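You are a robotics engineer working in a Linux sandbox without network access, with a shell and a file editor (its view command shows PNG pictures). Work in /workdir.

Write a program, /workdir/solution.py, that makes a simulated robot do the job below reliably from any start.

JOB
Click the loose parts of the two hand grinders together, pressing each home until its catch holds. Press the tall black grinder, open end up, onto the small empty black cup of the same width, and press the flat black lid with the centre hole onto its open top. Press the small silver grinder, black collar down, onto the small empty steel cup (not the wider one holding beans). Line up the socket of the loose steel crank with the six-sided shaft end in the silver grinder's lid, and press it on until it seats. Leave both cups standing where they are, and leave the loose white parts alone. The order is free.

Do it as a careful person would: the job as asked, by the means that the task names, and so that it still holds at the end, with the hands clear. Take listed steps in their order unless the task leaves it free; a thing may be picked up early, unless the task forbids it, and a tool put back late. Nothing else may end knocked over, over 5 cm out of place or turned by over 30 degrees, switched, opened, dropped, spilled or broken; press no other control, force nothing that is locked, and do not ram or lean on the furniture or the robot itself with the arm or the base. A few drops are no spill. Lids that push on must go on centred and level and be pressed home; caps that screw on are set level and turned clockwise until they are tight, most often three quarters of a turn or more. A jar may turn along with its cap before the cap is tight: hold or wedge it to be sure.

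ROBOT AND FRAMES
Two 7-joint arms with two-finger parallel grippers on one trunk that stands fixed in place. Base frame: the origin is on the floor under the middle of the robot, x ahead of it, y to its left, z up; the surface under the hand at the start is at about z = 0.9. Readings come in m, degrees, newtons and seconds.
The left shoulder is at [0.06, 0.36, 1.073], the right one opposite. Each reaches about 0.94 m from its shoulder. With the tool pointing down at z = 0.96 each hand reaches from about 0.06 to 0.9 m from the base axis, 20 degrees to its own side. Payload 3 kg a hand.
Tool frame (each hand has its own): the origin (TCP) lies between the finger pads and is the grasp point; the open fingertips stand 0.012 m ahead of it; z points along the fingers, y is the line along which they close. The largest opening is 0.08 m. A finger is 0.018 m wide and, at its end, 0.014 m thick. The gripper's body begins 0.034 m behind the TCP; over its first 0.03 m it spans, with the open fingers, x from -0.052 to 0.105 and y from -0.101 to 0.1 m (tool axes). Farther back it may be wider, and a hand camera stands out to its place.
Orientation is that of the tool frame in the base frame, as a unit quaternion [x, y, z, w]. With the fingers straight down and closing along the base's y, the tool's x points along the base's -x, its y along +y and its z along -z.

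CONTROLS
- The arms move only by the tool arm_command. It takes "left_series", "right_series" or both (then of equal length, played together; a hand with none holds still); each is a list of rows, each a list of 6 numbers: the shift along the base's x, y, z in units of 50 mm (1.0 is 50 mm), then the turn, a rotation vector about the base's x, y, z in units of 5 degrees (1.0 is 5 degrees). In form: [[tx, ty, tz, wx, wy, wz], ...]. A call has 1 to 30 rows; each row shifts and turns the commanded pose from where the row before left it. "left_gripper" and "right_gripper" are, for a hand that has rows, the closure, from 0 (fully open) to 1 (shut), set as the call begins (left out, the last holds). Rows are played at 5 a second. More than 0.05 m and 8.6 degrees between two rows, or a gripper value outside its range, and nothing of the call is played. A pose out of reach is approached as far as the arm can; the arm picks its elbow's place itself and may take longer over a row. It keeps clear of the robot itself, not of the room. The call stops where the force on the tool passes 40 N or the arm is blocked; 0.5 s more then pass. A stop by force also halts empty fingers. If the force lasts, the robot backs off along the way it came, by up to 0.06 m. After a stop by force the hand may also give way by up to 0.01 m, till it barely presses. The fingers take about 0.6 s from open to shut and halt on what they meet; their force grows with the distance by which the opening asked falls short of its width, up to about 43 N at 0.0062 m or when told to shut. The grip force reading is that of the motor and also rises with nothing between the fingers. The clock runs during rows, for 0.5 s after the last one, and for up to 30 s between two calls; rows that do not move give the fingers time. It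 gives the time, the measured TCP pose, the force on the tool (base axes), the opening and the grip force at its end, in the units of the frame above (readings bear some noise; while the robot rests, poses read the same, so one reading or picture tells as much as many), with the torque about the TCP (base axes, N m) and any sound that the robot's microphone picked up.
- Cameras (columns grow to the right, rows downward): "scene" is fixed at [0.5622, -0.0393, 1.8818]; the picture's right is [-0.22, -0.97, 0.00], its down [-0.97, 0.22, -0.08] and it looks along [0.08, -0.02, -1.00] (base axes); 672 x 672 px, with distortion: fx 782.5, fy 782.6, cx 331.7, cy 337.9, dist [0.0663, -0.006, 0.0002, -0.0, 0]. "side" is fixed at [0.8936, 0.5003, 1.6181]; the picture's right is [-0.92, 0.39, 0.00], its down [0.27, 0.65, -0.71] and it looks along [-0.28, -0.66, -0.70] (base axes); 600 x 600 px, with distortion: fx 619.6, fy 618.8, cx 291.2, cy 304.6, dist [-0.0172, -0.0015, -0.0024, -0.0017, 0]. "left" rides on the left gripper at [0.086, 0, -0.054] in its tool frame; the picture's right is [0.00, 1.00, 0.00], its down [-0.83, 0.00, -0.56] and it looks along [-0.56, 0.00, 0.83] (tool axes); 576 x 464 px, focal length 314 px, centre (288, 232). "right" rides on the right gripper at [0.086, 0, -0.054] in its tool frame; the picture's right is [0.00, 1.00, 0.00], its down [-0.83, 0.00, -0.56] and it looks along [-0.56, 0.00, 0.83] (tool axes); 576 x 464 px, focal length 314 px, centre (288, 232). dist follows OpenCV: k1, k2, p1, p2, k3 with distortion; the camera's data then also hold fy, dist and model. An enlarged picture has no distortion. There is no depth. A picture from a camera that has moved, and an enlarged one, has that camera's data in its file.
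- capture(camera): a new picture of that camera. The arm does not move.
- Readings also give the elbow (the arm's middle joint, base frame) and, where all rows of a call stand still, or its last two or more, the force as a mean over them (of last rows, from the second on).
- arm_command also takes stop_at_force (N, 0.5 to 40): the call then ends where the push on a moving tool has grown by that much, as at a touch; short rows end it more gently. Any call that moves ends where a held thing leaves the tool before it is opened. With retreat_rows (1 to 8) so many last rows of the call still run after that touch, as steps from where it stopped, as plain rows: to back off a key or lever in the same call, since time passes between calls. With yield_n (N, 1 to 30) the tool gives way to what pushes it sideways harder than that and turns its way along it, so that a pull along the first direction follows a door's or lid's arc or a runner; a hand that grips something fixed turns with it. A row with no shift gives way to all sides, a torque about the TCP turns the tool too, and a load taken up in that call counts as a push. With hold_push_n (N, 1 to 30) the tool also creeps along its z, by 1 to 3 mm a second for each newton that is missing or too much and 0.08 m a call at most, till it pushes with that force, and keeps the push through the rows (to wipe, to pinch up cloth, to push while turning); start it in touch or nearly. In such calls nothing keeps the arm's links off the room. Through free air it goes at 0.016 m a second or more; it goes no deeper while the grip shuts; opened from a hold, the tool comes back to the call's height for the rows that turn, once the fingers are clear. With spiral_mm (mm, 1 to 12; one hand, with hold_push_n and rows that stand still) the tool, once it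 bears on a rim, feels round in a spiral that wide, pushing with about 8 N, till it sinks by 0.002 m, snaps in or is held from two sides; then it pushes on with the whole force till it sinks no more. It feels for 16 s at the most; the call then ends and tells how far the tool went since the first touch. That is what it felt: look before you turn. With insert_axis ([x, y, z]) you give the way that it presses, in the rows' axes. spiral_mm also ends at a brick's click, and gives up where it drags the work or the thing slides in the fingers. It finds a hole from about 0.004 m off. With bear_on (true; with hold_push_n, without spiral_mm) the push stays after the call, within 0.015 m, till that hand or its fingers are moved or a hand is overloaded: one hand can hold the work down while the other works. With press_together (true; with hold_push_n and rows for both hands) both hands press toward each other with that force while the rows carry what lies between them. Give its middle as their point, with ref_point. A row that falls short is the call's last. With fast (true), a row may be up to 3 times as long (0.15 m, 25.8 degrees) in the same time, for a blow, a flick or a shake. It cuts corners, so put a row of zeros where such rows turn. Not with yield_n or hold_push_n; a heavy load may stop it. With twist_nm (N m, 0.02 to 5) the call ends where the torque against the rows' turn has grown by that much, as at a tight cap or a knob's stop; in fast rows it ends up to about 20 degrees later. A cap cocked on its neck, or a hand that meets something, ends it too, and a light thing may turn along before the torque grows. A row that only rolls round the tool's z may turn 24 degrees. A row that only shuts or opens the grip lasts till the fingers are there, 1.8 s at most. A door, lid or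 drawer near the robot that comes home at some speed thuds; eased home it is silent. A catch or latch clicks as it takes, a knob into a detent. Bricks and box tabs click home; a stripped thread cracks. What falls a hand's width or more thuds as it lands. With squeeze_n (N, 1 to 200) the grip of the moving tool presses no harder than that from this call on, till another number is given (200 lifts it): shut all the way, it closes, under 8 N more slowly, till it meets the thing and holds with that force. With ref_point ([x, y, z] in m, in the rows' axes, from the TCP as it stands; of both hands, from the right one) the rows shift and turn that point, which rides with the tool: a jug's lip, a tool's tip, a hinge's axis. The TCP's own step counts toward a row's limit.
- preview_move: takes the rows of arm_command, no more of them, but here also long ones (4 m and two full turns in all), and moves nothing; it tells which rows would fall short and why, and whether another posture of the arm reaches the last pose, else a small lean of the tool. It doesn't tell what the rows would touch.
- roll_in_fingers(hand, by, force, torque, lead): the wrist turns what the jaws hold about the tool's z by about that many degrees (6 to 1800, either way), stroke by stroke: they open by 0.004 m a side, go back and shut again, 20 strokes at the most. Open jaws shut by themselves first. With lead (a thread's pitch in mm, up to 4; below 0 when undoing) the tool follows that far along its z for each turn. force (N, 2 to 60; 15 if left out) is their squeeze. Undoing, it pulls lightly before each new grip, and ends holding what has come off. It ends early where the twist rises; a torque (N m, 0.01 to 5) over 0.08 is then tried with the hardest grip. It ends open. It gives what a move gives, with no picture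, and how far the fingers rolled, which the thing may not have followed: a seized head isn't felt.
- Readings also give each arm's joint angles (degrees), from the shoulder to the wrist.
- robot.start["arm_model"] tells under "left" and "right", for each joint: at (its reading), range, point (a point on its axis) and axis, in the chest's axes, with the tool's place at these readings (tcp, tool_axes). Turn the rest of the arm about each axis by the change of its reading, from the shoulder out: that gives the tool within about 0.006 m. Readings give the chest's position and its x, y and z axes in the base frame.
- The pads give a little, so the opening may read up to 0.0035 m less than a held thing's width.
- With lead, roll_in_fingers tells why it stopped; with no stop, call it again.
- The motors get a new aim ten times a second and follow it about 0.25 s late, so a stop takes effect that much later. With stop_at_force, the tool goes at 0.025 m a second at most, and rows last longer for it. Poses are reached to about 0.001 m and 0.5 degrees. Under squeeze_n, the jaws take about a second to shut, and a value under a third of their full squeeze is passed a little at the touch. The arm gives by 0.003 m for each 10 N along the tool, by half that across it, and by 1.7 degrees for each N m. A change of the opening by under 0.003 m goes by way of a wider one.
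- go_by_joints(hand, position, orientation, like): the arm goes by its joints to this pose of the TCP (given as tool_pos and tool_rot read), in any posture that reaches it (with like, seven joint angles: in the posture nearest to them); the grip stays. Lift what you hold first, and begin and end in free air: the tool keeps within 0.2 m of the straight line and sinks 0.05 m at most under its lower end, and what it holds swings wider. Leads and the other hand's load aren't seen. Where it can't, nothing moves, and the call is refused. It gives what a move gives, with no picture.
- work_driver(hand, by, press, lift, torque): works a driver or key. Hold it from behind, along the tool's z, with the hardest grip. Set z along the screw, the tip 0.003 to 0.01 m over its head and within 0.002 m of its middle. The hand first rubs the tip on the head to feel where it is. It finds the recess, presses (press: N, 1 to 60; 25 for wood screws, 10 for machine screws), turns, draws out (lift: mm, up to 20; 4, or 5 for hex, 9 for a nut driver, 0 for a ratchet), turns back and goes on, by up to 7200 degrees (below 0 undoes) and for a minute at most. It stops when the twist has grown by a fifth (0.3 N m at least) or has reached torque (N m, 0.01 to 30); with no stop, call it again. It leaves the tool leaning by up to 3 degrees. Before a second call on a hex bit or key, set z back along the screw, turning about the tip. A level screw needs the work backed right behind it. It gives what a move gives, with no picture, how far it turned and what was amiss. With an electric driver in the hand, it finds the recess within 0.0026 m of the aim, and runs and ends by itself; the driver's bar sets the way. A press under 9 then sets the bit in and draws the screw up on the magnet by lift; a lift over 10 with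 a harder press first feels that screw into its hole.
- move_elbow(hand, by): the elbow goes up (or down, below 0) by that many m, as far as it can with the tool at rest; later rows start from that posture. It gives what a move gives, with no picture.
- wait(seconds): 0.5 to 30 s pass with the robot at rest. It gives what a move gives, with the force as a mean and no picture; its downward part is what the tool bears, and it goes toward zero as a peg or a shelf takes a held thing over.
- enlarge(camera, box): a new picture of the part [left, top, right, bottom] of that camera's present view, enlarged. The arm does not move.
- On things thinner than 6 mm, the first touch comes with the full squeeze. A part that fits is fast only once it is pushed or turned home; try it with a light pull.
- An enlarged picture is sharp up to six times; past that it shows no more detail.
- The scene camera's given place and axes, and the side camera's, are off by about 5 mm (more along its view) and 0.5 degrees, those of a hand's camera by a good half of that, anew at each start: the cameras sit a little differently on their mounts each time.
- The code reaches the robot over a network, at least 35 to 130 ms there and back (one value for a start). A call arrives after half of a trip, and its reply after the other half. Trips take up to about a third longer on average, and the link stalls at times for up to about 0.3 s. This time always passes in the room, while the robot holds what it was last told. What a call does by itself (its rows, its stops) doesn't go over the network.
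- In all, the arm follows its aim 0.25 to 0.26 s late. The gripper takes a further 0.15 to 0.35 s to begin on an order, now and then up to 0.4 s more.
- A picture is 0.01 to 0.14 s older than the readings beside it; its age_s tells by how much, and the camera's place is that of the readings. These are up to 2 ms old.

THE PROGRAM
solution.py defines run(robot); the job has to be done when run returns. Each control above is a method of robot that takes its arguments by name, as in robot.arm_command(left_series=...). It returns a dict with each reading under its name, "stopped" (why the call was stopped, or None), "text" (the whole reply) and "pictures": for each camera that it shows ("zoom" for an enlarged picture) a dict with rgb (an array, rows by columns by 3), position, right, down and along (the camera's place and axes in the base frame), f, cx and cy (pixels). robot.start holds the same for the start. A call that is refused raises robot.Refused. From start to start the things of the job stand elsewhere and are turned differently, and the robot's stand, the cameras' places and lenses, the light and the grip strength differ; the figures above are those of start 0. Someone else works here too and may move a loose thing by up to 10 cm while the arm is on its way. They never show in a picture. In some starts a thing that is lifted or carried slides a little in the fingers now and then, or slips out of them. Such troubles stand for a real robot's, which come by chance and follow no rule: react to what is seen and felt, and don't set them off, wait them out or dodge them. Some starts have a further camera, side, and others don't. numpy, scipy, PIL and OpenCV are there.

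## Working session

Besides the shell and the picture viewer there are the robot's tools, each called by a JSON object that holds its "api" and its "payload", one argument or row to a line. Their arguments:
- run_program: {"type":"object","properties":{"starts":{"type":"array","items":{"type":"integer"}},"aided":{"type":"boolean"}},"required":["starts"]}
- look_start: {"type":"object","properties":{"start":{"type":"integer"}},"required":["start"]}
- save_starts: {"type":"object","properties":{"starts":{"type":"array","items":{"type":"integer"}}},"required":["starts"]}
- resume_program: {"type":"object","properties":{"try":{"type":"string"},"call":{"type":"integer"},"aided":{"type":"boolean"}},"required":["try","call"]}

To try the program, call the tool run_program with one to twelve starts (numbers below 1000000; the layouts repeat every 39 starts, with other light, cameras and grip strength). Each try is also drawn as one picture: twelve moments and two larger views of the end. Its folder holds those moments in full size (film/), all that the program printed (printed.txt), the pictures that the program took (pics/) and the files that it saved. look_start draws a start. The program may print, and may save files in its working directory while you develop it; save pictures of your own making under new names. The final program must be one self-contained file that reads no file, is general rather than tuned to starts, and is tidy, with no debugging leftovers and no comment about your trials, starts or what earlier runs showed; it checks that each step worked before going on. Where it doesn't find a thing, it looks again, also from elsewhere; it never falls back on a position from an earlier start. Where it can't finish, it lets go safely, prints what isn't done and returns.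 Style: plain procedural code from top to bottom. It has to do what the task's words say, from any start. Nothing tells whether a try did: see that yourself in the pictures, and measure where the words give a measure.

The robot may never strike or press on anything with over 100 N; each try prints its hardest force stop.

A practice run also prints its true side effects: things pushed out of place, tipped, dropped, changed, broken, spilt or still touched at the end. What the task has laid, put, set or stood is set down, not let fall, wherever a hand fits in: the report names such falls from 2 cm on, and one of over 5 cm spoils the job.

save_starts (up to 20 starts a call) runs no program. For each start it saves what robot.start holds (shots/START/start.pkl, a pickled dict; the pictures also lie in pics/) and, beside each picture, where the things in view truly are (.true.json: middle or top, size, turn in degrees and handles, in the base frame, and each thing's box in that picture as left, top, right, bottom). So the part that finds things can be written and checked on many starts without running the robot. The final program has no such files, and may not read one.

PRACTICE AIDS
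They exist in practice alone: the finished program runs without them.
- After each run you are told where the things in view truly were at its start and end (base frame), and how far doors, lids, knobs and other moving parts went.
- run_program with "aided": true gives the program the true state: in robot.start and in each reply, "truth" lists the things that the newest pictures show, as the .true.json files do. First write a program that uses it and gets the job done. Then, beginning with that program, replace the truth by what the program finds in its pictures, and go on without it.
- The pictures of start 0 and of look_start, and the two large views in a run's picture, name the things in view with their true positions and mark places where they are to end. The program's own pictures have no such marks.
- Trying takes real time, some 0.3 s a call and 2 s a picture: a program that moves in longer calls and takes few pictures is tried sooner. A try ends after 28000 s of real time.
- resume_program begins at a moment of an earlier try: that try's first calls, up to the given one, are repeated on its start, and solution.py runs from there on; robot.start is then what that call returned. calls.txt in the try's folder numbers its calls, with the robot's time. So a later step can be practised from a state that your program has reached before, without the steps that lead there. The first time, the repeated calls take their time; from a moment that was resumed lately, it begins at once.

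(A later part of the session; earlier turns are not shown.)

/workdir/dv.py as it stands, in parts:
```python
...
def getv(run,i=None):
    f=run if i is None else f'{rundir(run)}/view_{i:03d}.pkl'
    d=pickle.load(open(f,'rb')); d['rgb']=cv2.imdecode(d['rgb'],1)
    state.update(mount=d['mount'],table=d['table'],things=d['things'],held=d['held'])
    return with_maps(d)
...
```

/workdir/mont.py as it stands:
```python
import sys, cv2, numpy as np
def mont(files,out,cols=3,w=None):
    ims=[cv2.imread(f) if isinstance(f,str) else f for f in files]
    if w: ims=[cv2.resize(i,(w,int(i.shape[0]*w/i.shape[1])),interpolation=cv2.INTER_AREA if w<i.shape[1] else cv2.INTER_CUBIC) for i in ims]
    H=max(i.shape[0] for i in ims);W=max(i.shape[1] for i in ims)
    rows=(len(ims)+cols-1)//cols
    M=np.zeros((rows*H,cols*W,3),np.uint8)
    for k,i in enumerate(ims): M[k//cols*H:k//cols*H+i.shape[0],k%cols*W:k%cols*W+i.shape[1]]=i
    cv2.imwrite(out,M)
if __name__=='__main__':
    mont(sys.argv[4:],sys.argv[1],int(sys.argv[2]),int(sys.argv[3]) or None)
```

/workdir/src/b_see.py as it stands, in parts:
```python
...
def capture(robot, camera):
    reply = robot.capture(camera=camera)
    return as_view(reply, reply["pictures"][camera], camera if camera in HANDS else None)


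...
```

```bash
cd /workdir; grep -n "grip crank 353" runs/056_start95/printed.txt; cut -c1-200 runs/056_start95/printed.txt | awk '/grip crank 353/{exit} {print}' | tail -32
```

```text
253:   grip crank 353 tip [-4.19  0.04 -0.45] turn [-0.  18.6 -0.1] 0.33 0.18 []
663.4 l 0.6191 0.228 1.1047 [-12.1  -0.3  19.6] F -0.5 0.7 0.6 T 0.03 0.0 0.0 g 0.0 e [-1.3  0.6  0. ] J -31 25 55 88 -16 96 13 E 0.248 0.396 1.338   
the lid has clicked onto the black grinder
DONE lid
PLAN crank right 15 11 11 None
666.8 l 0.3786 0.3606 1.2487 [-0.3 -0.2 -0.5] F -0.4 0.1 -1.1 T 0.01 0.01 0.01 g 0.0 e [-1.4  0.6 -1. ] J -42 -49 25 130 19 96 -23 E -0.059 0.205 1.337   
668.6 r 0.3799 -0.3605 1.2498 [ 0.3 -0.2 -0.1] F 0.0 -0.5 -0.3 T -0.01 -0.04 0.01 g 0.0801 e [-0.1 -0.1  0.2] J -61 -57 34 128 28 102 -35 E -0.011 -0.137 1.302 {'squeeze_n': 200, 'right_gripper': 0.0}
674.1 r 0.7404 -0.0468 1.0868 [143.1  -0.   45.1] F 0.5 -1.0 -0.4 T 0.01 -0.03 0.01 g 0.0801 e [-1.5 -0.4  1.2] J -103 -45 119 88 -4 47 -109 E 0.185 -0.132 1.27   
   rim 347 [762.46 -61.56  23.35] 1.0
677.2 r 0.7642 -0.0642 1.0916 [123.6  -0.1  15. ] F 0.6 -0.9 0.2 T 0.02 0.0 -0.01 g 0.0801 e [0.4 0.3 0.2] J -131 -51 134 52 20 83 -108 E 0.287 -0.186 1.229   
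   rim 348 [762.12 -61.26  23.33] 1.0
   top silver grinder [ 762.39  -61.59 1035.85   23.22] 0.075
   shaft -4.3 0.69 []
681.1 r 0.5831 -0.1051 0.9918 [143.2   0.2  29.9] F 1.5 -0.2 -0.1 T 0.01 0.0 0.02 g 0.0801 e [ 1.2 -0.4  0.9] J -84 -18 113 126 -18 36 -97 E 0.123 -0.223 1.365   
684.6 r 0.6095 -0.1348 0.9968 [83.4 -0.2 -0.2] F -0.3 0.0 -0.3 T -0.03 0.01 -0.01 g 0.0801 e [ 0.3  0.1 -1.2] J -103 -22 121 113 23 57 -77 E 0.164 -0.226 1.349   
   lying crank 349 [ 610.34 -178.01  914.81] (np.float64(90.3), [-0.2, 0.0, 0.98]) 0.64 [0.64 0.63 0.63]
689.9 r 0.6116 -0.1721 0.9659 [90.3 -0.3 -8.8] F 0.3 -0.4 0.8 T -0.02 -0.03 0.02 g 0.0801 e [ 1.3 -0.1 -1. ] J -111 -20 125 119 32 51 -95 E 0.177 -0.241 1.353   
691.9 r 0.6116 -0.1724 0.9659 [90.3 -0.3 -8.8] F -0.2 0.2 -0.4 T -0.04 -0.05 0.04 g 0.0322 e [ 0.8 -0.4 -0.6] J -111 -20 125 119 32 51 -95 E 0.177 -0.241 1.353 {'squeeze_n': 200, 'right_gripper': 0.59
   again crank 351 [0.   0.08 0.1 ] 0.1 0.71 0.66
695.3 r 0.6099 -0.172 0.925 [90.8 -0.1 -8.7] F 0.4 -0.4 0.0 T 0.0 0.02 0.03 g 0.0322 e [-0.9  0.  -0.6] J -115 -24 130 120 37 48 -99 E 0.192 -0.225 1.342 {'stop_at_force': 6}  
696.5 r 0.6096 -0.1727 0.9202 [90.6 -0.2 -8.8] F -0.9 -0.1 0.3 T 0.0 -0.01 -0.01 g 0.0322 e [-0.7 -0.7 -1.7] J -115 -25 130 120 38 47 -100 E 0.192 -0.226 1.337   
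698.0 r 0.6099 -0.1715 0.9209 [90.6 -0.2 -8.8] F 0.1 0.8 -0.3 T 0.01 0.02 -0.02 g 0.0322 e [-0.4  0.5 -1. ] J -115 -25 130 120 38 47 -100 E 0.192 -0.226 1.337   
699.4 r 0.6097 -0.1718 0.9217 [90.6 -0.2 -8.8] F -0.5 -0.4 -0.2 T -0.01 0.01 0.03 g 0.0322 e [-0.6  0.2 -0.2] J -115 -25 130 120 38 47 -99 E 0.19 -0.224 1.338   
700.9 r 0.6107 -0.1722 0.9219 [90.6 -0.2 -8.8] F 0.2 0.6 0.3 T 0.02 0.02 -0.01 g 0.0322 e [ 0.4 -0.2 -0. ] J -115 -25 130 120 38 47 -100 E 0.192 -0.223 1.334   
702.4 r 0.6096 -0.1716 0.9218 [90.6 -0.2 -8.8] F -0.1 0.8 0.1 T -0.02 -0.01 0.03 g 0.0322 e [-0.7  0.4 -0.1] J -114 -25 130 120 38 47 -100 E 0.195 -0.222 1.337   
703.8 r 0.6114 -0.1715 0.9213 [90.6 -0.2 -8.8] F 1.0 0.1 0.4 T 0.03 -0.01 0.01 g 0.0322 e [ 1.1  0.5 -0.6] J -115 -25 130 120 38 48 -100 E 0.194 -0.224 1.337   
705.3 r 0.6103 -0.1727 0.9219 [90.6 -0.2 -8.8] F 0.4 0.1 0.4 T 0.0 -0.01 0.02 g 0.0322 e [-0.  -0.7 -0. ] J -114 -25 130 120 38 47 -100 E 0.193 -0.222 1.338   
706.8 r 0.6101 -0.1717 0.9218 [90.6 -0.2 -8.8] F 0.0 -0.8 0.0 T 0.02 -0.01 0.02 g 0.0322 e [-0.2  0.3 -0.1] J -114 -25 130 120 38 47 -100 E 0.191 -0.222 1.336   
708.6 r 0.6101 -0.1716 0.9217 [90.6 -0.2 -8.8] F 0.2 0.6 -0.6 T 0.02 0.0 -0.01 g 0.0129 e [-0.1  0.3 -0.2] J -114 -25 130 120 38 47 -100 E 0.191 -0.222 1.336 {'squeeze_n': 200, 'right_gripper': 1.0}  
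   grip crank 352 tip [-0.13  0.03  0.11] turn [-0.1 -0.3 -0.2] 0.57 0.48 []
710.8 r 0.6101 -0.1719 0.9422 [90.8 -0.1 -8.8] F -0.3 0.3 0.0 T -0.01 0.0 0.01 g 0.0126 e [-0.1 -0.   0.3] J -112 -23 127 120 36 49 -98 E 0.186 -0.23 1.345   
712.9 r 0.6656 -0.1319 0.9419 [90.8 -0.2 -8.8] F -0.1 0.0 -0.1 T -0.01 0.03 -0.01 g 0.0126 e [-0.7 -0.6 -0.1] J -120 -33 133 104 40 56 -96 E 0.225 -0.199 1.31   
718.9 r 0.7676 -0.0603 1.088 [ -3.8  -0.5 -20.3] F 0.3 -0.1 0.0 T -0.02 0.04 -0.01 g 0.0126 e [0.3 1.7 0. ] J -113 -49 115 76 41 61 9 E 0.229 -0.146 1.252   
```

```bash
cd /workdir; cat dv.py; ls runs/056_start95 | head -5; ls runs/056_start95/film; ls runs/056_start95/pics | sed -n 1,200p | tr '\n' ' ' | cut -c1-1500; grep -n "" runs/056_start95/calls.txt | awk '$2>700 && $2<745' | cut -c1-120
```

```text
# loads the current sources into this namespace for offline work
import sys, glob, pickle, json, os
for _f in ('a_base','b_see','c_find','d_work'):
    if os.path.exists(f'/workdir/src/{_f}.py'): exec(''.join(l for l in open(f'/workdir/src/{_f}.py') if '#DBG' not in l or 'state["found"]' in l or (os.environ.get('V') and ('print' in l or 'slide =' in l))))
np.set_printoptions(precision=4,suppress=True,linewidth=200)
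from mont import mont
def rundir(run): return f'/workdir/runs/{run}' if os.path.isdir(f'/workdir/runs/{run}') else glob.glob(f'/workdir/runs/{run}*')[0]
def getv(run,i=None):
    f=run if i is None else f'{rundir(run)}/view_{i:03d}.pkl'
    d=pickle.load(open(f,'rb')); d['rgb']=cv2.imdecode(d['rgb'],1)
    state.update(mount=d['mount'],table=d['table'],things=d['things'],held=d['held'])
    return with_maps(d)
def tru(d,name):
    for t in d['truth'] or []:
        if t['name']==name: return t
def oview(d,O,U,V,ur,vr,s=12,tick=5):
    u=np.arange(ur[0]*s,ur[1]*s)/s/1000; v=np.arange(vr[1]*s,vr[0]*s,-1)/s/1000
    P=np.array(O)+u[None,:,None]*np.array(U)+v[:,None,None]*np.array(V)
    uv=project(d,P).astype(np.float32)
    im=cv2.remap(d['rgb'][:,:,::-1].copy(),uv[...,0],uv[...,1],cv2.INTER_CUBIC)
    for a in range(ur[0],ur[1]):
        if a%tick==0:
            cv2.putText(im,str(a),((a-ur[0])*s-8,12),0,.4,(255,0,0))
            for b in range(vr[0],vr[1]):
                if b%tick==0: cv2.circle(im,((a-ur[0])*s,(vr[1]-b)*s),1,(0,0,255),-1)
    for b in range(vr[0],vr[1]):
        if b%tick==0: cv2.putText(im,str(b),(0,(vr[1]-b)*s+4),0,.4,(255,0,0))
    return im
def draw(d,pts=(),pix=(),k=1):
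    im=cv2.resize(d['rgb'][:,:,::-1].copy(),None,fx=k,fy=k,interpolation=cv2.INTER_CUBIC)
    for q,c in [(project(d,p),(255,0,255)) for p in pts]+[(p,(0,255,0)) for p in pix]:
        for u in np.reshape(q,(-1,2)):
            if np.isfinite(u).all() and np.abs(u).max()<1e4: cv2.circle(im,tuple(((u+.5)*k*16-8).astype(int).tolist()),16,c,-1,cv2.LINE_AA,4)
    cv2.putText(im,str(d.get('id')),(5,25),0,.8,(255,255,0),2)
    return im
calls.txt
film
film.png
pics
printed.txt
00_0s.png
01_30s.png
02_91s.png
03_156s.png
04_208s.png
05_243s.png
06_381s.png
07_475s.png
08_586s.png
09_728s.png
10_944s.png
11_1033s.png
100_left.json 100_left.png 101_right.json 101_right.png 102_scene.json 102_scene.png 103_side.json 103_side.png 104_scene.json 104_scene.png 105_side.json 105_side.png 108_left.json 108_left.png 110_left.json 110_left.png 113_left.json 113_left.png 115_left.json 115_left.png 120_right.json 120_right.png 122_right.json 122_right.png 124_right.json 124_right.png 126_right.json 126_right.png 130_zoom.json 130_zoom.png 133_zoom.json 133_zoom.png 136_zoom.json 136_zoom.png 138_zoom.json 138_zoom.png 142_zoom.json 142_zoom.png 144_zoom.json 144_zoom.png 147_zoom.json 147_zoom.png 152_zoom.json 152_zoom.png 155_zoom.json 155_zoom.png 165_zoom.json 165_zoom.png 167_zoom.json 167_zoom.png 170_zoom.json 170_zoom.png 172_zoom.json 172_zoom.png 175_zoom.json 175_zoom.png 179_zoom.json 179_zoom.png 182_zoom.json 182_zoom.png 185_zoom.json 185_zoom.png 186_zoom.json 186_zoom.png 214_zoom.json 214_zoom.png 216_zoom.json 216_zoom.png 218_zoom.json 218_zoom.png 220_zoom.json 220_zoom.png 223_zoom.json 223_zoom.png 232_zoom.json 232_zoom.png 235_zoom.json 235_zoom.png 237_zoom.json 237_zoom.png 239_zoom.json 239_zoom.png 240_zoom.json 240_zoom.png 278_zoom.json 278_zoom.png 280_zoom.json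 280_zoom.png 282_zoom.json 282_zoom.png 284_zoom.json 284_zoom.png 287_zoom.json 287_zoom.png 296_zoom.json 296_zoom.png 299_zoom.json 299_zoom.png 300_zoom.json 300_zoom.png 321_zoom.json 321_zoom.png 323_zoom.json 323_zoom.png 325_zoom.json 325_zoom.png 327_zoom.json 327_zoom.png 331_zoom.json 331_zoom.png 3
298:298 700.9 s arm_command
299:299 702.4 s arm_command
300:300 703.8 s arm_command
301:301 705.3 s arm_command
302:302 706.8 s arm_command
303:303 708.6 s arm_command
304:304 708.8 s enlarge
305:305 710.8 s arm_command
306:306 712.9 s arm_command
307:307 718.9 s arm_command
308:308 719.1 s enlarge
309:309 724.7 s arm_command
310:310 725.1 s enlarge
311:311 728.2 s arm_command
312:312 728.4 s enlarge
313:313 730.9 s arm_command
314:314 732.7 s arm_command
315:315 734.6 s arm_command
316:316 736.5 s arm_command
317:317 738.4 s arm_command
318:318 740.0 s arm_command
319:319 743.7 s arm_command
```

```bash
cd /workdir; cat src/b_see.py
```

```text
# ---------------------------------------------------------------- pictures

def mounted(view, mount):
    """Place and axes of the camera of a view; a hand camera's follow from the tool and its mount."""
    if view["hand"] is None:
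        return view["position"], np.array([view["right"], view["down"], view["along"]]).T
    place, axes = view["tool"]
    tilt = Rotation.from_rotvec(mount[3:]).as_matrix()
    return place + axes @ (CAMERA_PLACE + mount[:3]), axes @ tilt @ CAMERA_AXES


def camera_of(view):
    return mounted(view, state["mount"].get(view["hand"]))


def project(view, points):
    """Pixels (column, row) at which the points show; those behind the camera land far outside."""
    place, axes = camera_of(view)
    local = (np.asarray(points) - place) @ axes
    flat = local[..., :2] / np.maximum(local[..., 2:], 1e-4)
    if view.get("dist") is not None:
        square = np.minimum((flat ** 2).sum(-1, keepdims=True), 1)
        flat = flat * (1 + view["dist"][0] * square + view["dist"][1] * square ** 2)
    return flat * [view["f"], view.get("fy", view["f"])] + [view["cx"] - 0.5, view["cy"] - 0.5]


def onto_plane(view, pixels, height, camera=None):
    """Where the sight lines through the pixels of a hand camera meet a level plane."""
    place, axes = camera or camera_of(view)
    flat = (pixels - [view["cx"] - 0.5, view["cy"] - 0.5]) / view["f"]
    rays = np.c_[flat, np.ones(len(flat))] @ axes.T
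    return place + rays * (height - place[2]) / rays[:, 2:]


def as_view(reply, picture, hand):
    state["truth"] = reply.get("truth")  #DBG
    listen(reply)
    view = dict(picture, hand=hand, tool=tool_pose(hand) if hand else None)
    keep(view)  #DBG
    return with_maps(view)


def with_maps(view):
    """Add brightness, greyness (high on steel, below zero on wood) and woodiness to a view."""
    red, green, blue = cv2.split(cv2.GaussianBlur(view["rgb"].astype(np.float32), (0, 0), 0.8))
    view["light"] = (red + green + blue) / 3
    view["grey"] = blue - 0.55 * red
    view["wood"] = (red - blue) / (red + 25)
    view["edges"] = edge_field(view["rgb"])
    return view


def capture(robot, camera):
    reply = robot.capture(camera=camera)
    return as_view(reply, reply["pictures"][camera], camera if camera in HANDS else None)


def close_up(robot, hand, points, margin):
    """An enlarged picture from the hand's camera that takes in the points and a margin round them."""
    points = (np.reshape(points, (-1, 1, 3)) + margin * np.vstack([np.eye(3), -np.eye(3)])).reshape(-1, 3)
    plain = dict(state["lens"][hand], hand=hand, tool=tool_pose(hand))
    size = np.array(plain["rgb"].shape[1::-1], float)
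    pixels = np.clip(project(plain, points), 0, size)
    half = size / 2 * np.clip((np.ptp(pixels, axis=0) / size).max(), 1 / 6, 0.95)
    middle = np.clip((pixels.min(0) + pixels.max(0)) / 2, half, size - half)
    reply = robot.enlarge(camera=hand, box=[float(edge) for edge in np.r_[middle - half, middle + half]])
    return as_view(reply, reply["pictures"]["zoom"], hand)


def close_up_of(robot, hand, outline, place, axes, margin):
    """An enlarged picture of a thing that is thought to have that pose."""
    eye = (camera_of({"hand": hand, "tool": tool_pose(hand)})[0] - place) @ axes
    return close_up(robot, hand, place + outline(eye)[:, 0] @ axes.T, margin)


def sample(image, pixels):
    """The image's values at the pixels, NaN outside of it."""
    return ndimage.map_coordinates(image, [pixels[..., 1], pixels[..., 0]], order=1, cval=np.nan)


def edges_across(view, image, points, outward, span):
    """Per point, the pixel within span along outward where the image falls most, and that fall."""
    start = project(view, points)
    way = project(view, points + 0.0005 * outward) - start
    scale = np.linalg.norm(way, axis=1, keepdims=True) / 0.0005
    reach = np.clip(span * scale, 2.5, 100)
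    steps = np.arange(-reach.max() - 3, reach.max() + 3, 0.25)
    lines = start[:, None] + steps[:, None] * (way / scale / 0.0005)[:, None]
    fall = -4 * np.nan_to_num(ndimage.gaussian_filter1d(sample(image, lines), 3, axis=1, order=1))
    fall[np.abs(steps) > reach] = 0
    best = fall.argmax(1)
    return lines[np.arange(len(best)), best], fall.max(1)


# ---------------------------------------------------------------- fitting outlines

def edge_field(rgb):
    """Per pixel, twice the angle of the edge there as a vector, of length near 1 on any clear edge."""
    image = cv2.GaussianBlur(np.sqrt(rgb.astype(np.float32) + 10), (0, 0), 0.9)
    field = -((cv2.Sobel(image, cv2.CV_32F, 1, 0) + 1j * cv2.Sobel(image, cv2.CV_32F, 0, 1)) ** 2).sum(2)
    strength = np.abs(field)
    floor = 8 * np.median(strength) + 0.5
    field = field / np.sqrt((strength + floor) * (cv2.dilate(strength, np.ones((5, 5))) + floor))
    return np.dstack([field.real, field.imag]).astype(np.float32)


def ring_edges(radius, height, count=48, eye=None):
    """Edges (point, direction) round the z axis; with an eye, those on the wall that it faces."""
    outward = circle([0, 0, 0], 1, count)
    edges = np.stack([radius * outward + height * UP, np.cross(UP, outward)], 1)
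    return edges if eye is None else edges[outward @ eye > radius + 0.15 * np.linalg.norm(eye[:2])]


def line_edges(corners, step):
    """Edges (point, direction) along straight lines through the corners."""
    edges = []
    for start, end in zip(np.array(corners), np.array(corners[1:])):
        length = np.linalg.norm(end - start)
        count = max(1, round(length / step))
        edges += [[start + (end - start) * (index + 0.5) / count, (end - start) / length] for index in range(count)]
    return np.array(edges)


def wall_edges(radius, low, high, eye, step=0.004):
    """The two straight outlines of a round wall, as the eye sees them."""
    ahead, aside = np.arctan2(eye[1], eye[0]), np.arccos(radius / max(np.linalg.norm(eye[:2]), radius))
    feet = [radius * np.array([np.cos(angle), np.sin(angle), 0]) for angle in (ahead - aside, ahead + aside)]
    return np.vstack([line_edges([foot + low * UP, foot + high * UP], step) for foot in feet])


def top_edges(name):
    return np.vstack([ring_edges(radius, 0, 40) for radius in TOP_RINGS[name]])


def hexagon_edges(eye):
    """The shaft's end, with a corner on the x axis."""
    return line_edges(circle([0, 0, 0], SHAFT_CORNER, 6)[[0, 1, 2, 3, 4, 5, 0]], 0.0007)


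def crank_profile(eye):
    """The crank's edges for an eye beside it."""
    near = np.vstack([CRANK_SIDE[2:], [0.1, 0.0071, 0.0073]]) * [1, np.sign(eye[1]), 1]
    edges = [line_edges(near, 0.004), line_edges(near - 0.0022 * UP, 0.004),
             wall_edges(SOCKET_RADIUS, -SOCKET_END, -0.004, eye, 0.002),
             ring_edges(SOCKET_RADIUS, -SOCKET_END, 18, eye)]
    length, _, height = KNOB_SIZE / 2
    knob = [wall_edges(length, 0.002 - height, height - 0.002, eye - KNOB, 0.003)]
    knob += [line_edges([[x, near[0, 1], end] for x in (0.004 - length, length - 0.004)], 0.003)
             for end in (-height, height)]
    return np.vstack(edges + [np.vstack(knob) + [KNOB, np.zeros(3)]])


def crank_edges(eye):
    if eye[2] < 0.65 * abs(eye[1]) and abs(eye[1]) > 0.5 * abs(eye[0] - 0.05):
        return crank_profile(eye)
    sides = np.vstack([(CRANK_SIDE * [1, -1, 1])[::-1], CRANK_SIDE])
    edges = [ring_edges(CAP_RADIUS, 0, 40), line_edges(sides[5:-5], 0.001), line_edges(sides[:6], 0.003),
             line_edges(sides[-6:], 0.003)]
    if eye[2] < -1.4 * eye[0]:   # from behind, the socket shows under the head, and from lower still the knob's ends
        edges += [wall_edges(SOCKET_RADIUS, 0.0005 - SOCKET_END, -0.0085, eye, 0.0007),
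                  ring_edges(SOCKET_RADIUS, -SOCKET_END, 48, eye)]
        edges += [line_edges([end * [1, -1, 1], end], 0.001) for end in CRANK_RIDGES[:1 + 2 * (eye[2] < -0.3 * eye[0])]]
    edges = np.vstack(edges)
    sight = (edges[:, 0] - eye) / np.linalg.norm(edges[:, 0] - eye, axis=1, keepdims=True)
    return edges[np.abs((sight * edges[:, 1]).sum(1)) < 0.98]


def edges_of(name, eye):
    """The edges that the eye sees of a thing, in the thing's frame."""
    if name == "crank":
        return crank_edges(eye)
    if name == "lid" and eye[2] < 0:
        return np.vstack([ring_edges(radius, -depth) for radius, depth in UNDER_RINGS])
    edges = [ring_edges(radius, -depth, 64, eye) for radius, depth in SIDE_RINGS.get(name, ())]
    if "grinder" in name:
        return np.vstack(edges + [wall_edges(RADIUS, -RISE[name], -0.03, eye), ring_edges(RADIUS, 0, 64, eye)])
    return np.vstack(edges + [top_edges(name)])


def edge_scores(view, field, edges, places, axes):
    """For each pose, how well the edges lie on edges of the picture, from -1 to 1."""
    points, ways = (edges[:, part] @ axes.transpose(0, 2, 1) for part in (0, 1))
    pixels = project(view, places[:, None] + points)
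    way = (project(view, places[:, None] + points + 0.0005 * ways) - pixels) @ [1, 1j]
    way = (way / (np.abs(way) + 1e-9)) ** 2
    seen = cv2.remap(field, np.clip(pixels, -9, 9999).astype(np.float32), None, cv2.INTER_LINEAR)
    return (seen[..., 0] * way.real + seen[..., 1] * way.imag).mean(1)


def fit_outline(views, outline, place, axes, spread, frame=np.eye(3)):
    """The pose at which the outline fits the views best, its score, and the score of the pose given.

    outline(eye) gives a thing's edges in its own frame. The search covers spread: three
    shifts and three turns about the thing's origin, both in the axes of the frame.
    """
    random, spread = np.random.default_rng(0), np.array(spread, float)
    eyes = [(camera_of(view)[0] - place) @ axes for view in views]
    outlines = [outline(eye) for eye in eyes]
    fields = {blur: [cv2.GaussianBlur(view["edges"], (0, 0), 0.3 + blur * view["f"] / np.linalg.norm(eye))
                     for view, eye in zip(views, eyes)] for blur in (0.0008, 0.0004, 0.0002, 0.0)}

    def poses(trials):
        change = trials * spread
        turns = Rotation.from_rotvec(change[:, 3:] @ frame.T, degrees=True).as_matrix()
        return place + change[:, :3] @ frame.T, turns @ axes

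    def worth(trials, blur):
        scores = np.mean([edge_scores(*one, *poses(trials)) for one in zip(views, fields[blur], outlines)], 0)
        return scores * (1 - 0.01 * (trials ** 2).sum(1))

    def refined(trials):
        for blur in np.repeat(list(fields), 5):
            best = trials[np.argsort(-worth(trials, blur))[:20]]
            first, second, third = best[random.integers(0, len(best), (3, 150))]
            noise = random.normal(0, 1, (150, 6)) * (0.002 + 20 * blur) * random.uniform(0, 2, (150, 1))
            trials = np.vstack([best, first + 0.7 * (second - third) + noise * (spread > 0)])
        return best[0]

    found = [np.zeros(6), refined(random.normal(0, 0.05, (200, 6)) * (spread > 0))]
    trials = random.uniform(-1, 1, (5000, 6)) * (spread > 0)
    trials[3000:] *= random.choice([0.07, 1], (2000, 6))
    trials = trials[np.argsort(-worth(trials, max(fields)))]
    while len(found) < 6 and len(trials):
        near = np.linalg.norm((trials - trials[0]) * spread / np.repeat([0.0025, 6], 3), axis=1) < 1
        found.append(refined(trials[near]))
        trials = trials[~near]
    scores = worth(np.array(found), 0.0)
    places, turns = poses(np.array(found))
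    return places[scores.argmax()], turns[scores.argmax()], scores.max(), scores[0]


# ---------------------------------------------------------------- measuring round tops

def trace_rim(view, name, guess, search):
    """Pixels on the outline of the round top that is within search of the guess, or None."""
    place = fit_outline([view], lambda eye: top_edges(name), guess, np.eye(3), [search, search, 0, 0, 0, 0])[0]
    fit = np.r_[place[:2], RADIUS]
    outward = circle([0, 0, 0], 1)
    for span in (0.0018, 0.001, 0.0006):
        pixels, fall = edges_across(view, view["grey"], np.r_[fit[:2], guess[2]] + fit[2] * outward, outward, span)
        flat = onto_plane(view, pixels, guess[2])[:, :2]

        def misses(fit):
            return (np.linalg.norm(flat - fit[:2], axis=1) - fit[2]) * (fall > 1.5)

        fit = least_squares(misses, fit, loss="cauchy", f_scale=0.0001, x_scale=0.001).x
        if np.abs(fit - [*place[:2], RADIUS]).max() > 0.005:
            print("   rim", view.get("id"), "lost")  #DBG
            return None
    good = (fall > 1.5) & (np.abs(misses(fit)) < 0.0002)
    print("   rim", view.get("id"), (fit * 1000).round(2), good.mean().round(2))  #DBG
    return pixels[good] if good.mean() > 0.55 and abs(fit[2] - RADIUS) < 0.0018 else None


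def rim_misses(traces, rim, mount=None):
    """How far the traced pixels lie off a level circle (x, y, z, radius), as the cameras see it."""
    misses = []
    for view, pixels in traces:
        camera = camera_of(view) if mount is None else mounted(view, mount)
        out = onto_plane(view, pixels, rim[2], camera) - rim[:3]
        sight = (rim[:3] - camera[0]) / np.linalg.norm(rim[:3] - camera[0])
        away = np.linalg.norm(out, axis=1)
        misses.append((away - rim[3]) * np.sqrt(1 - (out @ sight / away) ** 2) / np.sqrt(len(pixels)))
    return np.concatenate(misses)


def viewpoints(hand, spot, size=0):
    """Tool poses, in reach and in free air, from which the camera sees past the fingers to a thing of that size."""
    columns, held, found = obstacles(), state["held"][hand], []
    for distance, angle, aside in LOADED_SIGHTS if held else SIGHTS:
        sight = turn("xy", [aside, -angle])[:, 2]
        if distance * np.radians(56 - angle) < size or (held and hides(held["balls"], sight)):
            continue
        for axes in [attitude(bearing(hand, spot) + heading, lean)
                     for heading in range(-180, 180, 20) for lean in range(-45, 31, 15)]:
            along = axes @ sight
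            place = spot - distance * along - axes @ CAMERA_PLACE
            if -along[2] < 0.6 or not in_reach(hand, place, axes):
                continue
            line = np.c_[spot + 0.01 * UP - np.linspace(0.05 + size, distance, 8)[:, None] * along, np.full(8, 0.024)]
            load = placed(held["balls"], place, axes) if held else np.zeros((0, 4))
            if (clearance(hand, place, axes, columns, load=held and held["balls"]) > 0.02
                    and gaps_to(columns, line).min() > 0 and (load[:, 2] - load[:, 3] > state["table"] + 0.02).all()):
                found.append({"pose": (place, axes), "sight": along, "distance": distance, "angle": angle,
                              "slant": np.degrees(np.arccos(min(1, -along[2]))),
                              "heading": tool_angles(hand, place, axes)[0]})
    return found


def hides(balls, sight):
    """Whether the balls, in the tool frame, cover what the hand's camera sees in that direction."""
    centres = balls[:, :3] - CAMERA_PLACE
    distances = np.linalg.norm(centres, axis=1)
    return (np.arccos(centres @ sight / distances) < balls[:, 3] / distances + 0.13).any()


def best_viewpoints(hand, spot, heading, size=0):
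    """A steep viewpoint, and a second one from another side near the heading the hand will need."""
    found = viewpoints(hand, spot, size)
    if not found:
        raise RuntimeError("no viewpoint is in reach")
    first = min(found, key=lambda one: (one["slant"] + 200 * one["distance"] + 0.05 * abs(one["heading"] - heading)
                                        + 5 * whim()))

    def cost(one):
        apart = np.degrees(np.arccos(np.clip(one["sight"] @ first["sight"], -1, 1)))
        return (3 * max(0, 28 - apart) + 0.5 * one["slant"] + 200 * one["distance"]
                + 0.3 * abs(one["heading"] - heading) + 5 * whim())

    return [first, min(found, key=cost)]


def look_at_rim(robot, hand, name, viewpoint, guess, search):
    travel(robot, hand, *viewpoint["pose"], exact=False)
    view = close_up(robot, hand, circle(guess, RADIUS, 12), search + 0.004)
    pixels = trace_rim(view, name, guess, search)
    if pixels is None:
        return None
    flat = onto_plane(view, pixels, guess[2])
    fit = least_squares(lambda fit: np.linalg.norm(flat[:, :2] - fit[:2], axis=1) - fit[2],
                        np.r_[guess[:2], RADIUS], x_scale=0.001).x
    guess[:2] = fit[:2]
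    return view, pixels


def doubt(name, complaint):
    """Forget a thing's place, so that the next search prefers another; return the error to raise."""
    state["doubts"].append((name, state["things"].pop(name)["place"]))
    return RuntimeError(f"the {name} {complaint}")


def bare_tops():
    """The round things whose tops show."""
    hidden = [SEAT[part] for part in SEAT.keys() - state["loose"] - {"crank"}]
    return [name for name in SHADE if name not in hidden]


def standing_height(name):
    """How high over the table a thing's origin is, be it loose or home on its seat."""
    return standing_height(SEAT[name]) + RISE[name] if name in SEAT.keys() - state["loose"] else HEIGHT[name]


def measure_top(robot, hand, name, heading):
    """Measure the middle of a thing's round top from two sides; raises if it is not there."""
    thing = state["things"][name]
    guess, traces = thing["place"].copy(), []
    for viewpoint in best_viewpoints(hand, guess, heading):
        traces.append(look_at_rim(robot, hand, name, viewpoint, guess, 0.004 if traces else 0.015))
        if traces[-1] is None:
            raise doubt(name, "is not where it was seen")
    fit = least_squares(lambda rim: rim_misses(traces, rim), np.r_[guess, RADIUS], x_scale=0.001)
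    print("   top", name, (fit.x * 1000).round(2), (np.linalg.norm(fit.fun) * 1000).round(3))  #DBG
    if np.linalg.norm(fit.fun) > 0.0006 or abs(fit.x[3] - RADIUS) > 0.0008 or abs(fit.x[2] - guess[2]) > 0.003:
        raise doubt(name, "does not look as it should")
    state["tables"].append(fit.x[2] - standing_height(name))
    state["table"] = np.median(state["tables"])
    thing["place"] = np.r_[fit.x[:2], state["table"] + standing_height(name)]
    return [view for view, _ in traces]


def measure_shaft(views):
    """Find how the six-sided shaft end in the silver grinder's lid is turned."""
    thing = state["things"]["silver grinder"]
    _, thing["axes"], score, _ = fit_outline(views, hexagon_edges, thing["place"] - SHAFT_DEPTH * UP, np.eye(3),
                                             [0.0005, 0.0005, 0, 0, 0, 31])
    print("   shaft", Rotation.from_matrix(thing["axes"]).as_rotvec(degrees=True)[2].round(1), round(score, 2), [t["yaw"] for t in state["truth"] or [] if t["name"] == "small coffee grinder"])  #DBG
    if score < 0.3:
        raise RuntimeError("the shaft end does not show clearly")


def two_views(robot, hand, points, heading):
    """Enlarged pictures of the points and their surroundings from two sides."""
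    views = []
    for viewpoint in best_viewpoints(hand, points.mean(0), heading, 0.05):
        travel(robot, hand, *viewpoint["pose"], exact=False)
        views.append(close_up(robot, hand, points, 0.035))
    return views


def measure_lying(robot, hand, name, guesses, heading):
    """Look from two sides at a part that may lie or lean in about one of these poses; note its pose if it does."""
    def outline(eye):
        return edges_of(name, eye)

    views = two_views(robot, hand, np.vstack([placed(balls_of(name), *guess)[:, :3] for guess in guesses]), heading)
    leaning, fits = is_propped(name, guesses[0][1]), []
    for place, axes in guesses:
        if leaning:
            frame = np.array([np.cross(axes[:, 1], UP), axes[:, 1], UP]).T
            fits.append(fit_outline(views, outline, place, axes, [0.02, 0.02, 0.008, 0, 10, 22], frame))
        for shift in () if leaning else (-0.015, 0, 0.015):
            ahead = shift * axes[:, 0 if name == "crank" else 2] * [1, 1, 0]
            fits.append(fit_outline(views, outline, place + ahead, axes, [0.012, 0.012, 0, 0, 0, 12]))
    place, axes, _, _ = max(fits, key=lambda fit: fit[2])
    place, axes, score, _ = fit_outline(views, outline, place, axes, [0.002, 0.002, 0.002, 2 * leaning, 2 * leaning, 1])
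    if leaning:
        axes = turn("ZY", np.degrees([np.arctan2(axes[1, 2], axes[0, 2]), np.arccos(min(axes[2, 2], 1))]))
    print("   lying", name, views[0]["id"], (place * 1000).round(2), (np.degrees(np.arctan2(*axes[1::-1, 0 if name == "crank" else 2])).round(1), axes[2].round(2).tolist()), round(score, 2), np.round(sorted(fit[2] for fit in fits)[::-1][:7], 2))  #DBG
    if score > 0.42:
        state["things"][name] = {"place": place, "axes": axes}
    return score > 0.42


def leaning_poses(name, spot):
    """Poses of a grinder with the edge of its foot on the table and its upper part over the spot."""
    poses = []
    for axes in [turn("ZY", [heading, tilt]) for tilt in (20, 40, 60, 80) for heading in range(0, 360, 45)]:
        top = axes @ [-0.018, 0, HEIGHT[name]]
        poses.append((np.r_[spot[:2] + 0.3 * HEIGHT[name] * axes[:2, 2], state["table"] + top[2]], axes))
    return poses


def calibrate(robot, hand):
    """Find how the camera truly sits on the hand, from views all round a thing's round top."""
    if hand in state["calibrated"]:
        return
    options = {name: [one for one in viewpoints(hand, state["things"][name]["place"]) if one["slant"] < 46]
               for name in bare_tops() if name in state["things"] and state["things"][name]["axes"][2, 2] > 0.995
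               and name not in state["loose"] & {"lid"} and (name != SEAT["crank"] or "crank" in state["loose"])}
    name = max(options, key=lambda name: len(options[name]) * (1 + 0.3 * whim()), default=None)
    if name is None or len(options[name]) < 7:
        raise RuntimeError("no round top can be seen from all sides")
    guess, found = state["things"][name]["place"].copy(), options[name]
    traits = np.array([np.r_[one["pose"][1].ravel(), one["angle"] / 30, one["distance"] / 0.1] for one in found])
    chosen = [0]
    while len(chosen) < 7:
        chosen.append(np.linalg.norm(traits[:, None] - traits[chosen], axis=2).min(1).argmax())
    traces = []
    for viewpoint in sorted((found[index] for index in chosen), key=lambda one: WRIST_SIGN[hand] * one["heading"]):
        traces.append(look_at_rim(robot, hand, name, viewpoint, guess, 0.012 if any(traces) else 0.02))
        if traces.count(None) > 1:
            raise doubt(name, "is not where it was seen")
    traces = [one for one in traces if one]
    weights = np.repeat([0.0001 / 0.003, 0.0001 / 0.005], 3)
    fit = least_squares(lambda x: np.r_[rim_misses(traces, x[:4], x[4:]), x[4:] * weights],
                        np.r_[guess, RADIUS, np.zeros(6)], x_scale=0.001)
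    print("   cal", hand, name, (fit.x * 1000).round(2), (np.linalg.norm(fit.fun) * 1000).round(3))  #DBG
    if np.linalg.norm(fit.fun) > 0.0007 or abs(fit.x[3] - RADIUS) > 0.0008:
        raise RuntimeError(f"the views of the {name} do not agree")
    state["mount"][hand] = fit.x[4:]
    state["calibrated"].add(hand)
    state["things"][name]["place"] = fit.x[:3]


def level_grid(low, high, height, cell):
    """Points on a level plane; x grows along the columns and y down the rows."""
    x, y = np.meshgrid(np.arange(low[0], high[0], cell), np.arange(low[1], high[1], cell))
    return np.stack([x, y, np.full_like(x, height)], -1)
```

```bash
cd /workdir; cat > t16.py <<'E'
from dv import *
ims=[]
for i in (352,353,354,355):
    d=getv('056_start95',i)
    ims.append(cv2.resize(d['rgb'][:,:,::-1].copy(),(720,580)))
cv2.imwrite('v/a.png',np.vstack([np.hstack(ims[:2]),np.hstack(ims[2:])]))
E
python3 t16.py
```

```text
(no output)
```

View /workdir/v/a.png

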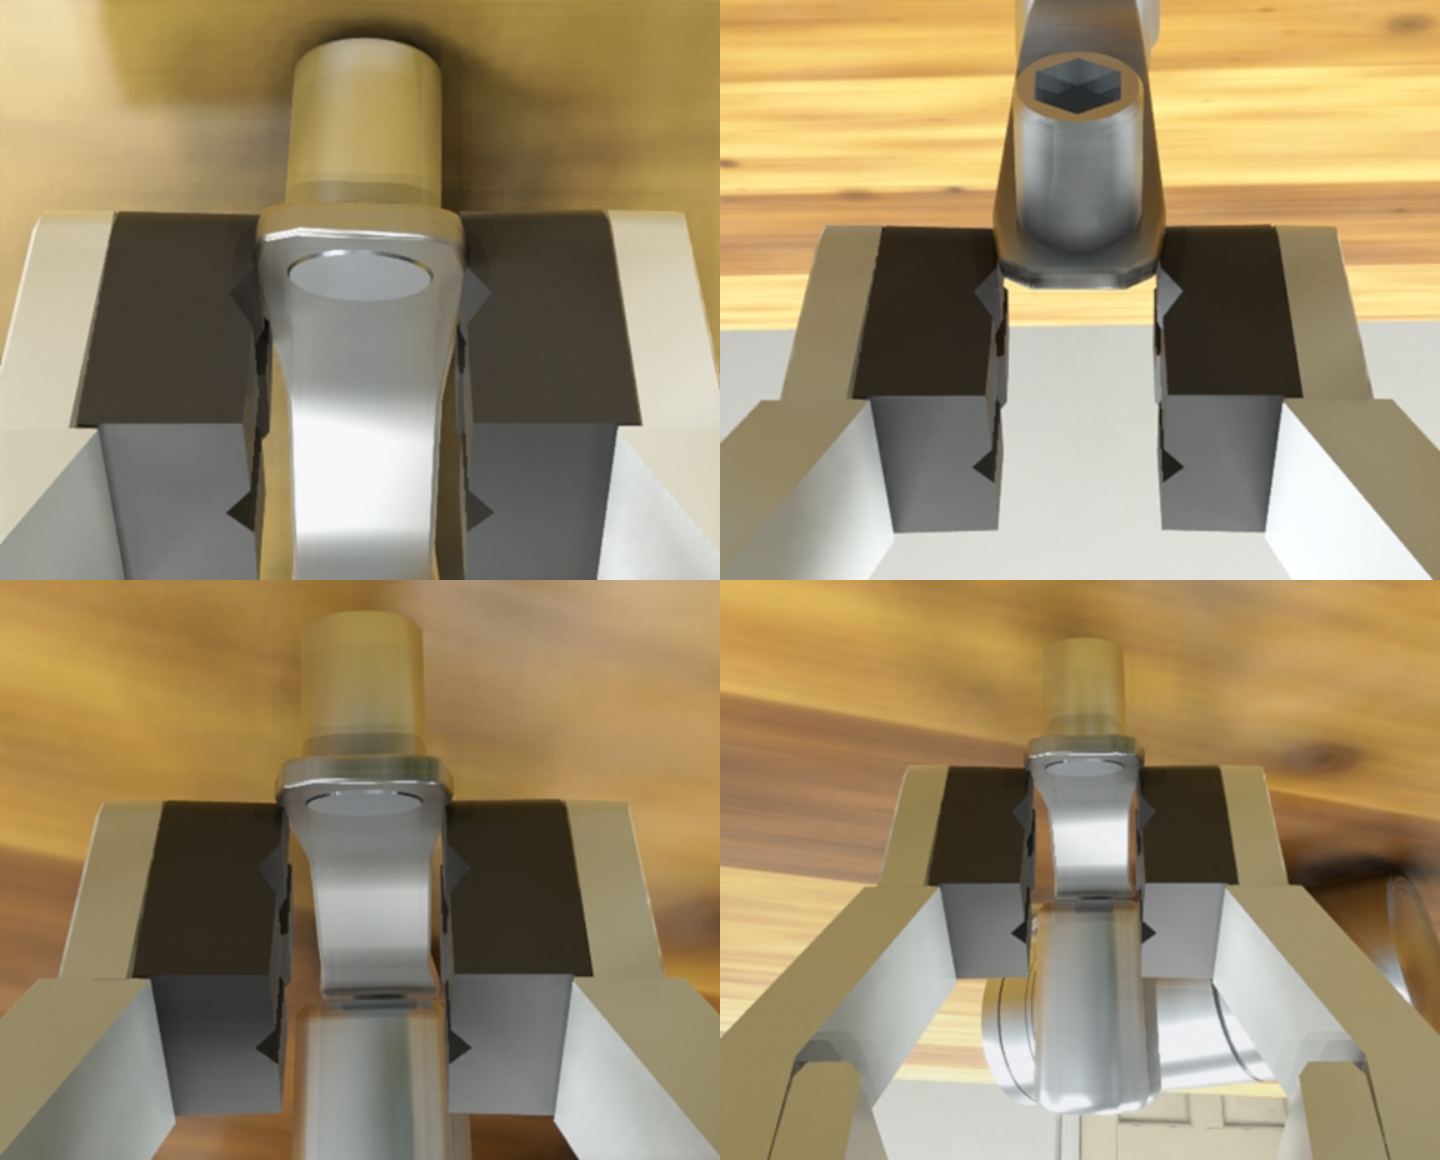

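```bash
cd /workdir; for r in runs/0[3-5]*; do [ -f $r/printed.txt ] && grep -a "grip crank" $r/printed.txt | awk -v r=$r '{s=$0; gsub(/[\[\]]/," ",s); n=split(s,a," "); if (a[10]>4 || a[10]<-4 || a[12]<0.42) print r, $0}'; done | cut -c1-140; echo; cat runs/0[3-5]*/printed.txt | grep -ac "PLAN crank"; grep -a "crank slipped" runs/0[3-5]*/printed.txt | grep -av ERR | cut -c1-100
```

```text
runs/032_start2    grip crank 75 tip [-1.87  0.12 -0.15] turn [ 0.1  6.3 -0.1] 0.62 0.26 []
runs/032_start2    grip crank 80 tip [-4.02 -0.13 -0.19] turn [ 0.1 12.1 -0.2] 0.35 0.04 []
runs/032_start2    grip crank 81 tip [ 1.5  -0.12 -0.36] turn [ 0.1 -5.7 -0.2] 0.43 0.08 []
runs/032_start2    grip crank 82 tip [-3.09  0.09  0.12] turn [-0.  11.5 -0. ] 0.45 0.24 []
runs/032_start2    grip crank 83 tip [ 1.19  0.03 -0.31] turn [ 0.1 -2.9 -0.1] 0.41 0.35 []
runs/037_start41    grip crank 59 tip [-1.49 -0.06 -0.3 ] turn [-0.1  4.4 -0.1] 0.57 0.2 []
runs/037_start50    grip crank 23 tip [0.07 0.04 0.15] turn [0.1 0.  0. ] 0.16 0.15 []
runs/037_start51    grip crank 63 tip [-0.76 -0.07 -0.24] turn [-0.   4.5 -0.1] 0.69 0.27 []
runs/039_start53    grip crank 70 tip [0.4  0.18 0.23] turn [ 0.1  0.  -0.2] 0.41 0.31 []
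runs/039_start55    grip crank 72 tip [-2.93 -0.09  0.41] turn [ 0.1  7.8 -0.1] 0.42 0.32 []
runs/039_start55    grip crank 83 tip [ 1.95 -0.01 -0.11] turn [ 0.2 -4.2 -0.1] 0.58 0.43 []
runs/039_start57    grip crank 60 tip [-1.44  0.03 -0.28] turn [-0.1  5.9 -0.1] 0.55 0.47 []
runs/039_start57    grip crank 61 tip [ 2.16  0.01 -0.32] turn [-0.  -4.8  0. ] 0.58 0.54 []
runs/039_start57    grip crank 63 tip [1.84 0.01 0.06] turn [ 0.1 -5.4 -0.2] 0.57 0.52 []
runs/039_start80    grip crank 72 tip [-2.83 -0.04 -3.56] turn [ 0.1 11.3  0. ] 0.32 -0.08 []
runs/039_start81    grip crank 57 tip [-1.37 -0.09 -0.07] turn [ 0.1  4.1 -0. ] 0.74 0.41 []
runs/039_start82    grip crank 71 tip [-1.28 -0.03 -0.34] turn [0.  4.7 0.1] 0.6 0.22 []
runs/043_start89    grip crank 23 tip [0.17 0.31 1.15] turn [0.1 0.5 0. ] 0.17 0.1 []
runs/043_start89    grip crank 154 tip [-1.62  0.01 -0.23] turn [ 0.   5.2 -0. ] 0.66 0.19 []
runs/044_start26    grip crank 79 tip [-2.19 -0.03 -0.9 ] turn [ 0.1  4.5 -0. ] 0.63 0.12 []
runs/044_start27    grip crank 72 tip [-1.21 -0.14 -1.24] turn [ 0.   3.5 -0.1] 0.35 0.05 []
runs/044_start27    grip crank 73 tip [-1.72 -0.06  0.01] turn [ 0.   4.8 -0.2] 0.37 0.1 []
runs/044_start27    grip crank 74 tip [0. 0. 0.] turn [0. 0. 0.] 0.4 0.4 []
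runs/053_start67    grip crank 23 tip [-0.43  0.41  1.84] turn [-0.2 -0.1  0. ] 0.38 0.13 []
runs/055_start128    grip crank 23 tip [0.11 0.06 0.43] turn [-0.   0.1  0.1] 0.23 0.13 []
runs/056_start95    grip crank 353 tip [-4.19  0.04 -0.45] turn [-0.  18.6 -0.1] 0.33 0.18 []
runs/056_start95    grip crank 354 tip [-2.77 -0.15 -3.6 ] turn [-0.1  9.3  0.4] 0.5 0.09 []

242
runs/044_start21/printed.txt:setback: the crank slipped out of the fingers
```

```bash
cd /workdir; cat > solution.py <<'E'
def run(robot):
    for c in ("scene","side","right"):
        try: robot.capture(camera=c)
        except robot.Refused: pass
E
```

```text
(no output)
```

{"api": "resume_program", "payload": {
  "try": "056_start95",
  "call": 307
}}

```text
start 95: the program ran to its end; ended at 721 s after 3 calls; force stops 0; side effects: grinder crank is still touched; picture: runs/057_start95/film.png
truly, at the start (base frame, m): tall grinder catch cup middle [0.623, 0.227, 0.926], turned 146.0 degrees; tall coffee grinder middle [0.76, 0.01, 0.973], turned 90.0 degrees; small grinder catch cup middle [0.762, -0.056, 0.926], turned -101.0 degrees; small grinder hex drive middle [0.74, -0.25, 0.998], turned 90.0 degrees; small grinder lid middle [0.74, -0.25, 1.0], turned 90.0 degrees; small coffee grinder middle [0.74, -0.25, 0.961], turned 90.0 degrees; plunger middle [0.649, 0.455, 1.023], turned 110.0 degrees; small grinder crank handle middle [0.61, -0.131, 0.902], turned 90.0 degrees; small grinder crank knob middle [0.61, -0.08, 0.923], turned to -0.0 degrees (shut 0.0, open 360.0); tall grinder lid middle [0.72, 0.28, 0.906], turned 90.0 degrees; glass succulent planter middle [0.64, -0.56, 0.942], turned 90.0 degrees; coffee press middle [0.64, 0.48, 0.986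], turned 110.0 degrees; tall grinder shaft middle [0.76, 0.01, 0.957], turned to -0.0 degrees (shut 0.0, open 360.0); tall grinder ring burr middle [0.76, 0.01, 0.918], turned 90.0 degrees; tall grinder cone burr middle [0.76, 0.01, 0.918], turned 90.0 degrees
truly, at the end (base frame, m): tall grinder catch cup middle [0.623, 0.227, 0.926], turned 147.0 degrees; tall coffee grinder middle [0.634, 0.218, 1.012], turned 37.0 degrees; small grinder catch cup middle [0.762, -0.061, 0.926], turned -101.0 degrees; small grinder hex drive middle [0.762, -0.061, 1.027], turned 114.0 degrees; small grinder crank handle middle [0.811, -0.064, 1.075], turned -4.0 degrees; small grinder lid middle [0.762, -0.061, 1.03], turned 114.0 degrees; small grinder crank knob middle [0.859, -0.068, 1.103], turned to -0.2 degrees (shut 0.0, open 360.0); small coffee grinder middle [0.762, -0.061, 0.99], turned 114.0 degrees; small grinder ring burr middle [0.893, -0.096, 0.907], turned -12.0 degrees; small grinder cone burr middle [0.893, -0.096, 0.908], turned 110.0 degrees; small grinder click washer middle [0.876, -0.141, 0.902], turned 105.0 degrees; small grinder adjustment nut middle [0.905, -0.162, 0.903], turned 130.0 degrees; tall grinder shaft middle [0.632, 0.22, 0.997], turned to 0.0 degrees (shut 0.0, open 360.0); plunger middle [0.649, 0.455, 1.023], turned 110.0 degrees; steel dosing cup middle [1.0, 0.17, 0.93], turned 90.0 degrees; tall grinder lid middle [0.72, 0.28, 0.906], turned 90.0 degrees
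truly, parts that move: small grinder crank knob turns from 0 (shut) to 360 (open) degrees: -0 at the start, -0.2 to -0 on the way, -0.2 at the end; tall grinder shaft turns from 0 (shut) to 360 (open) degrees: -0 at the start, -0 to -0 on the way, 0 at the end
```

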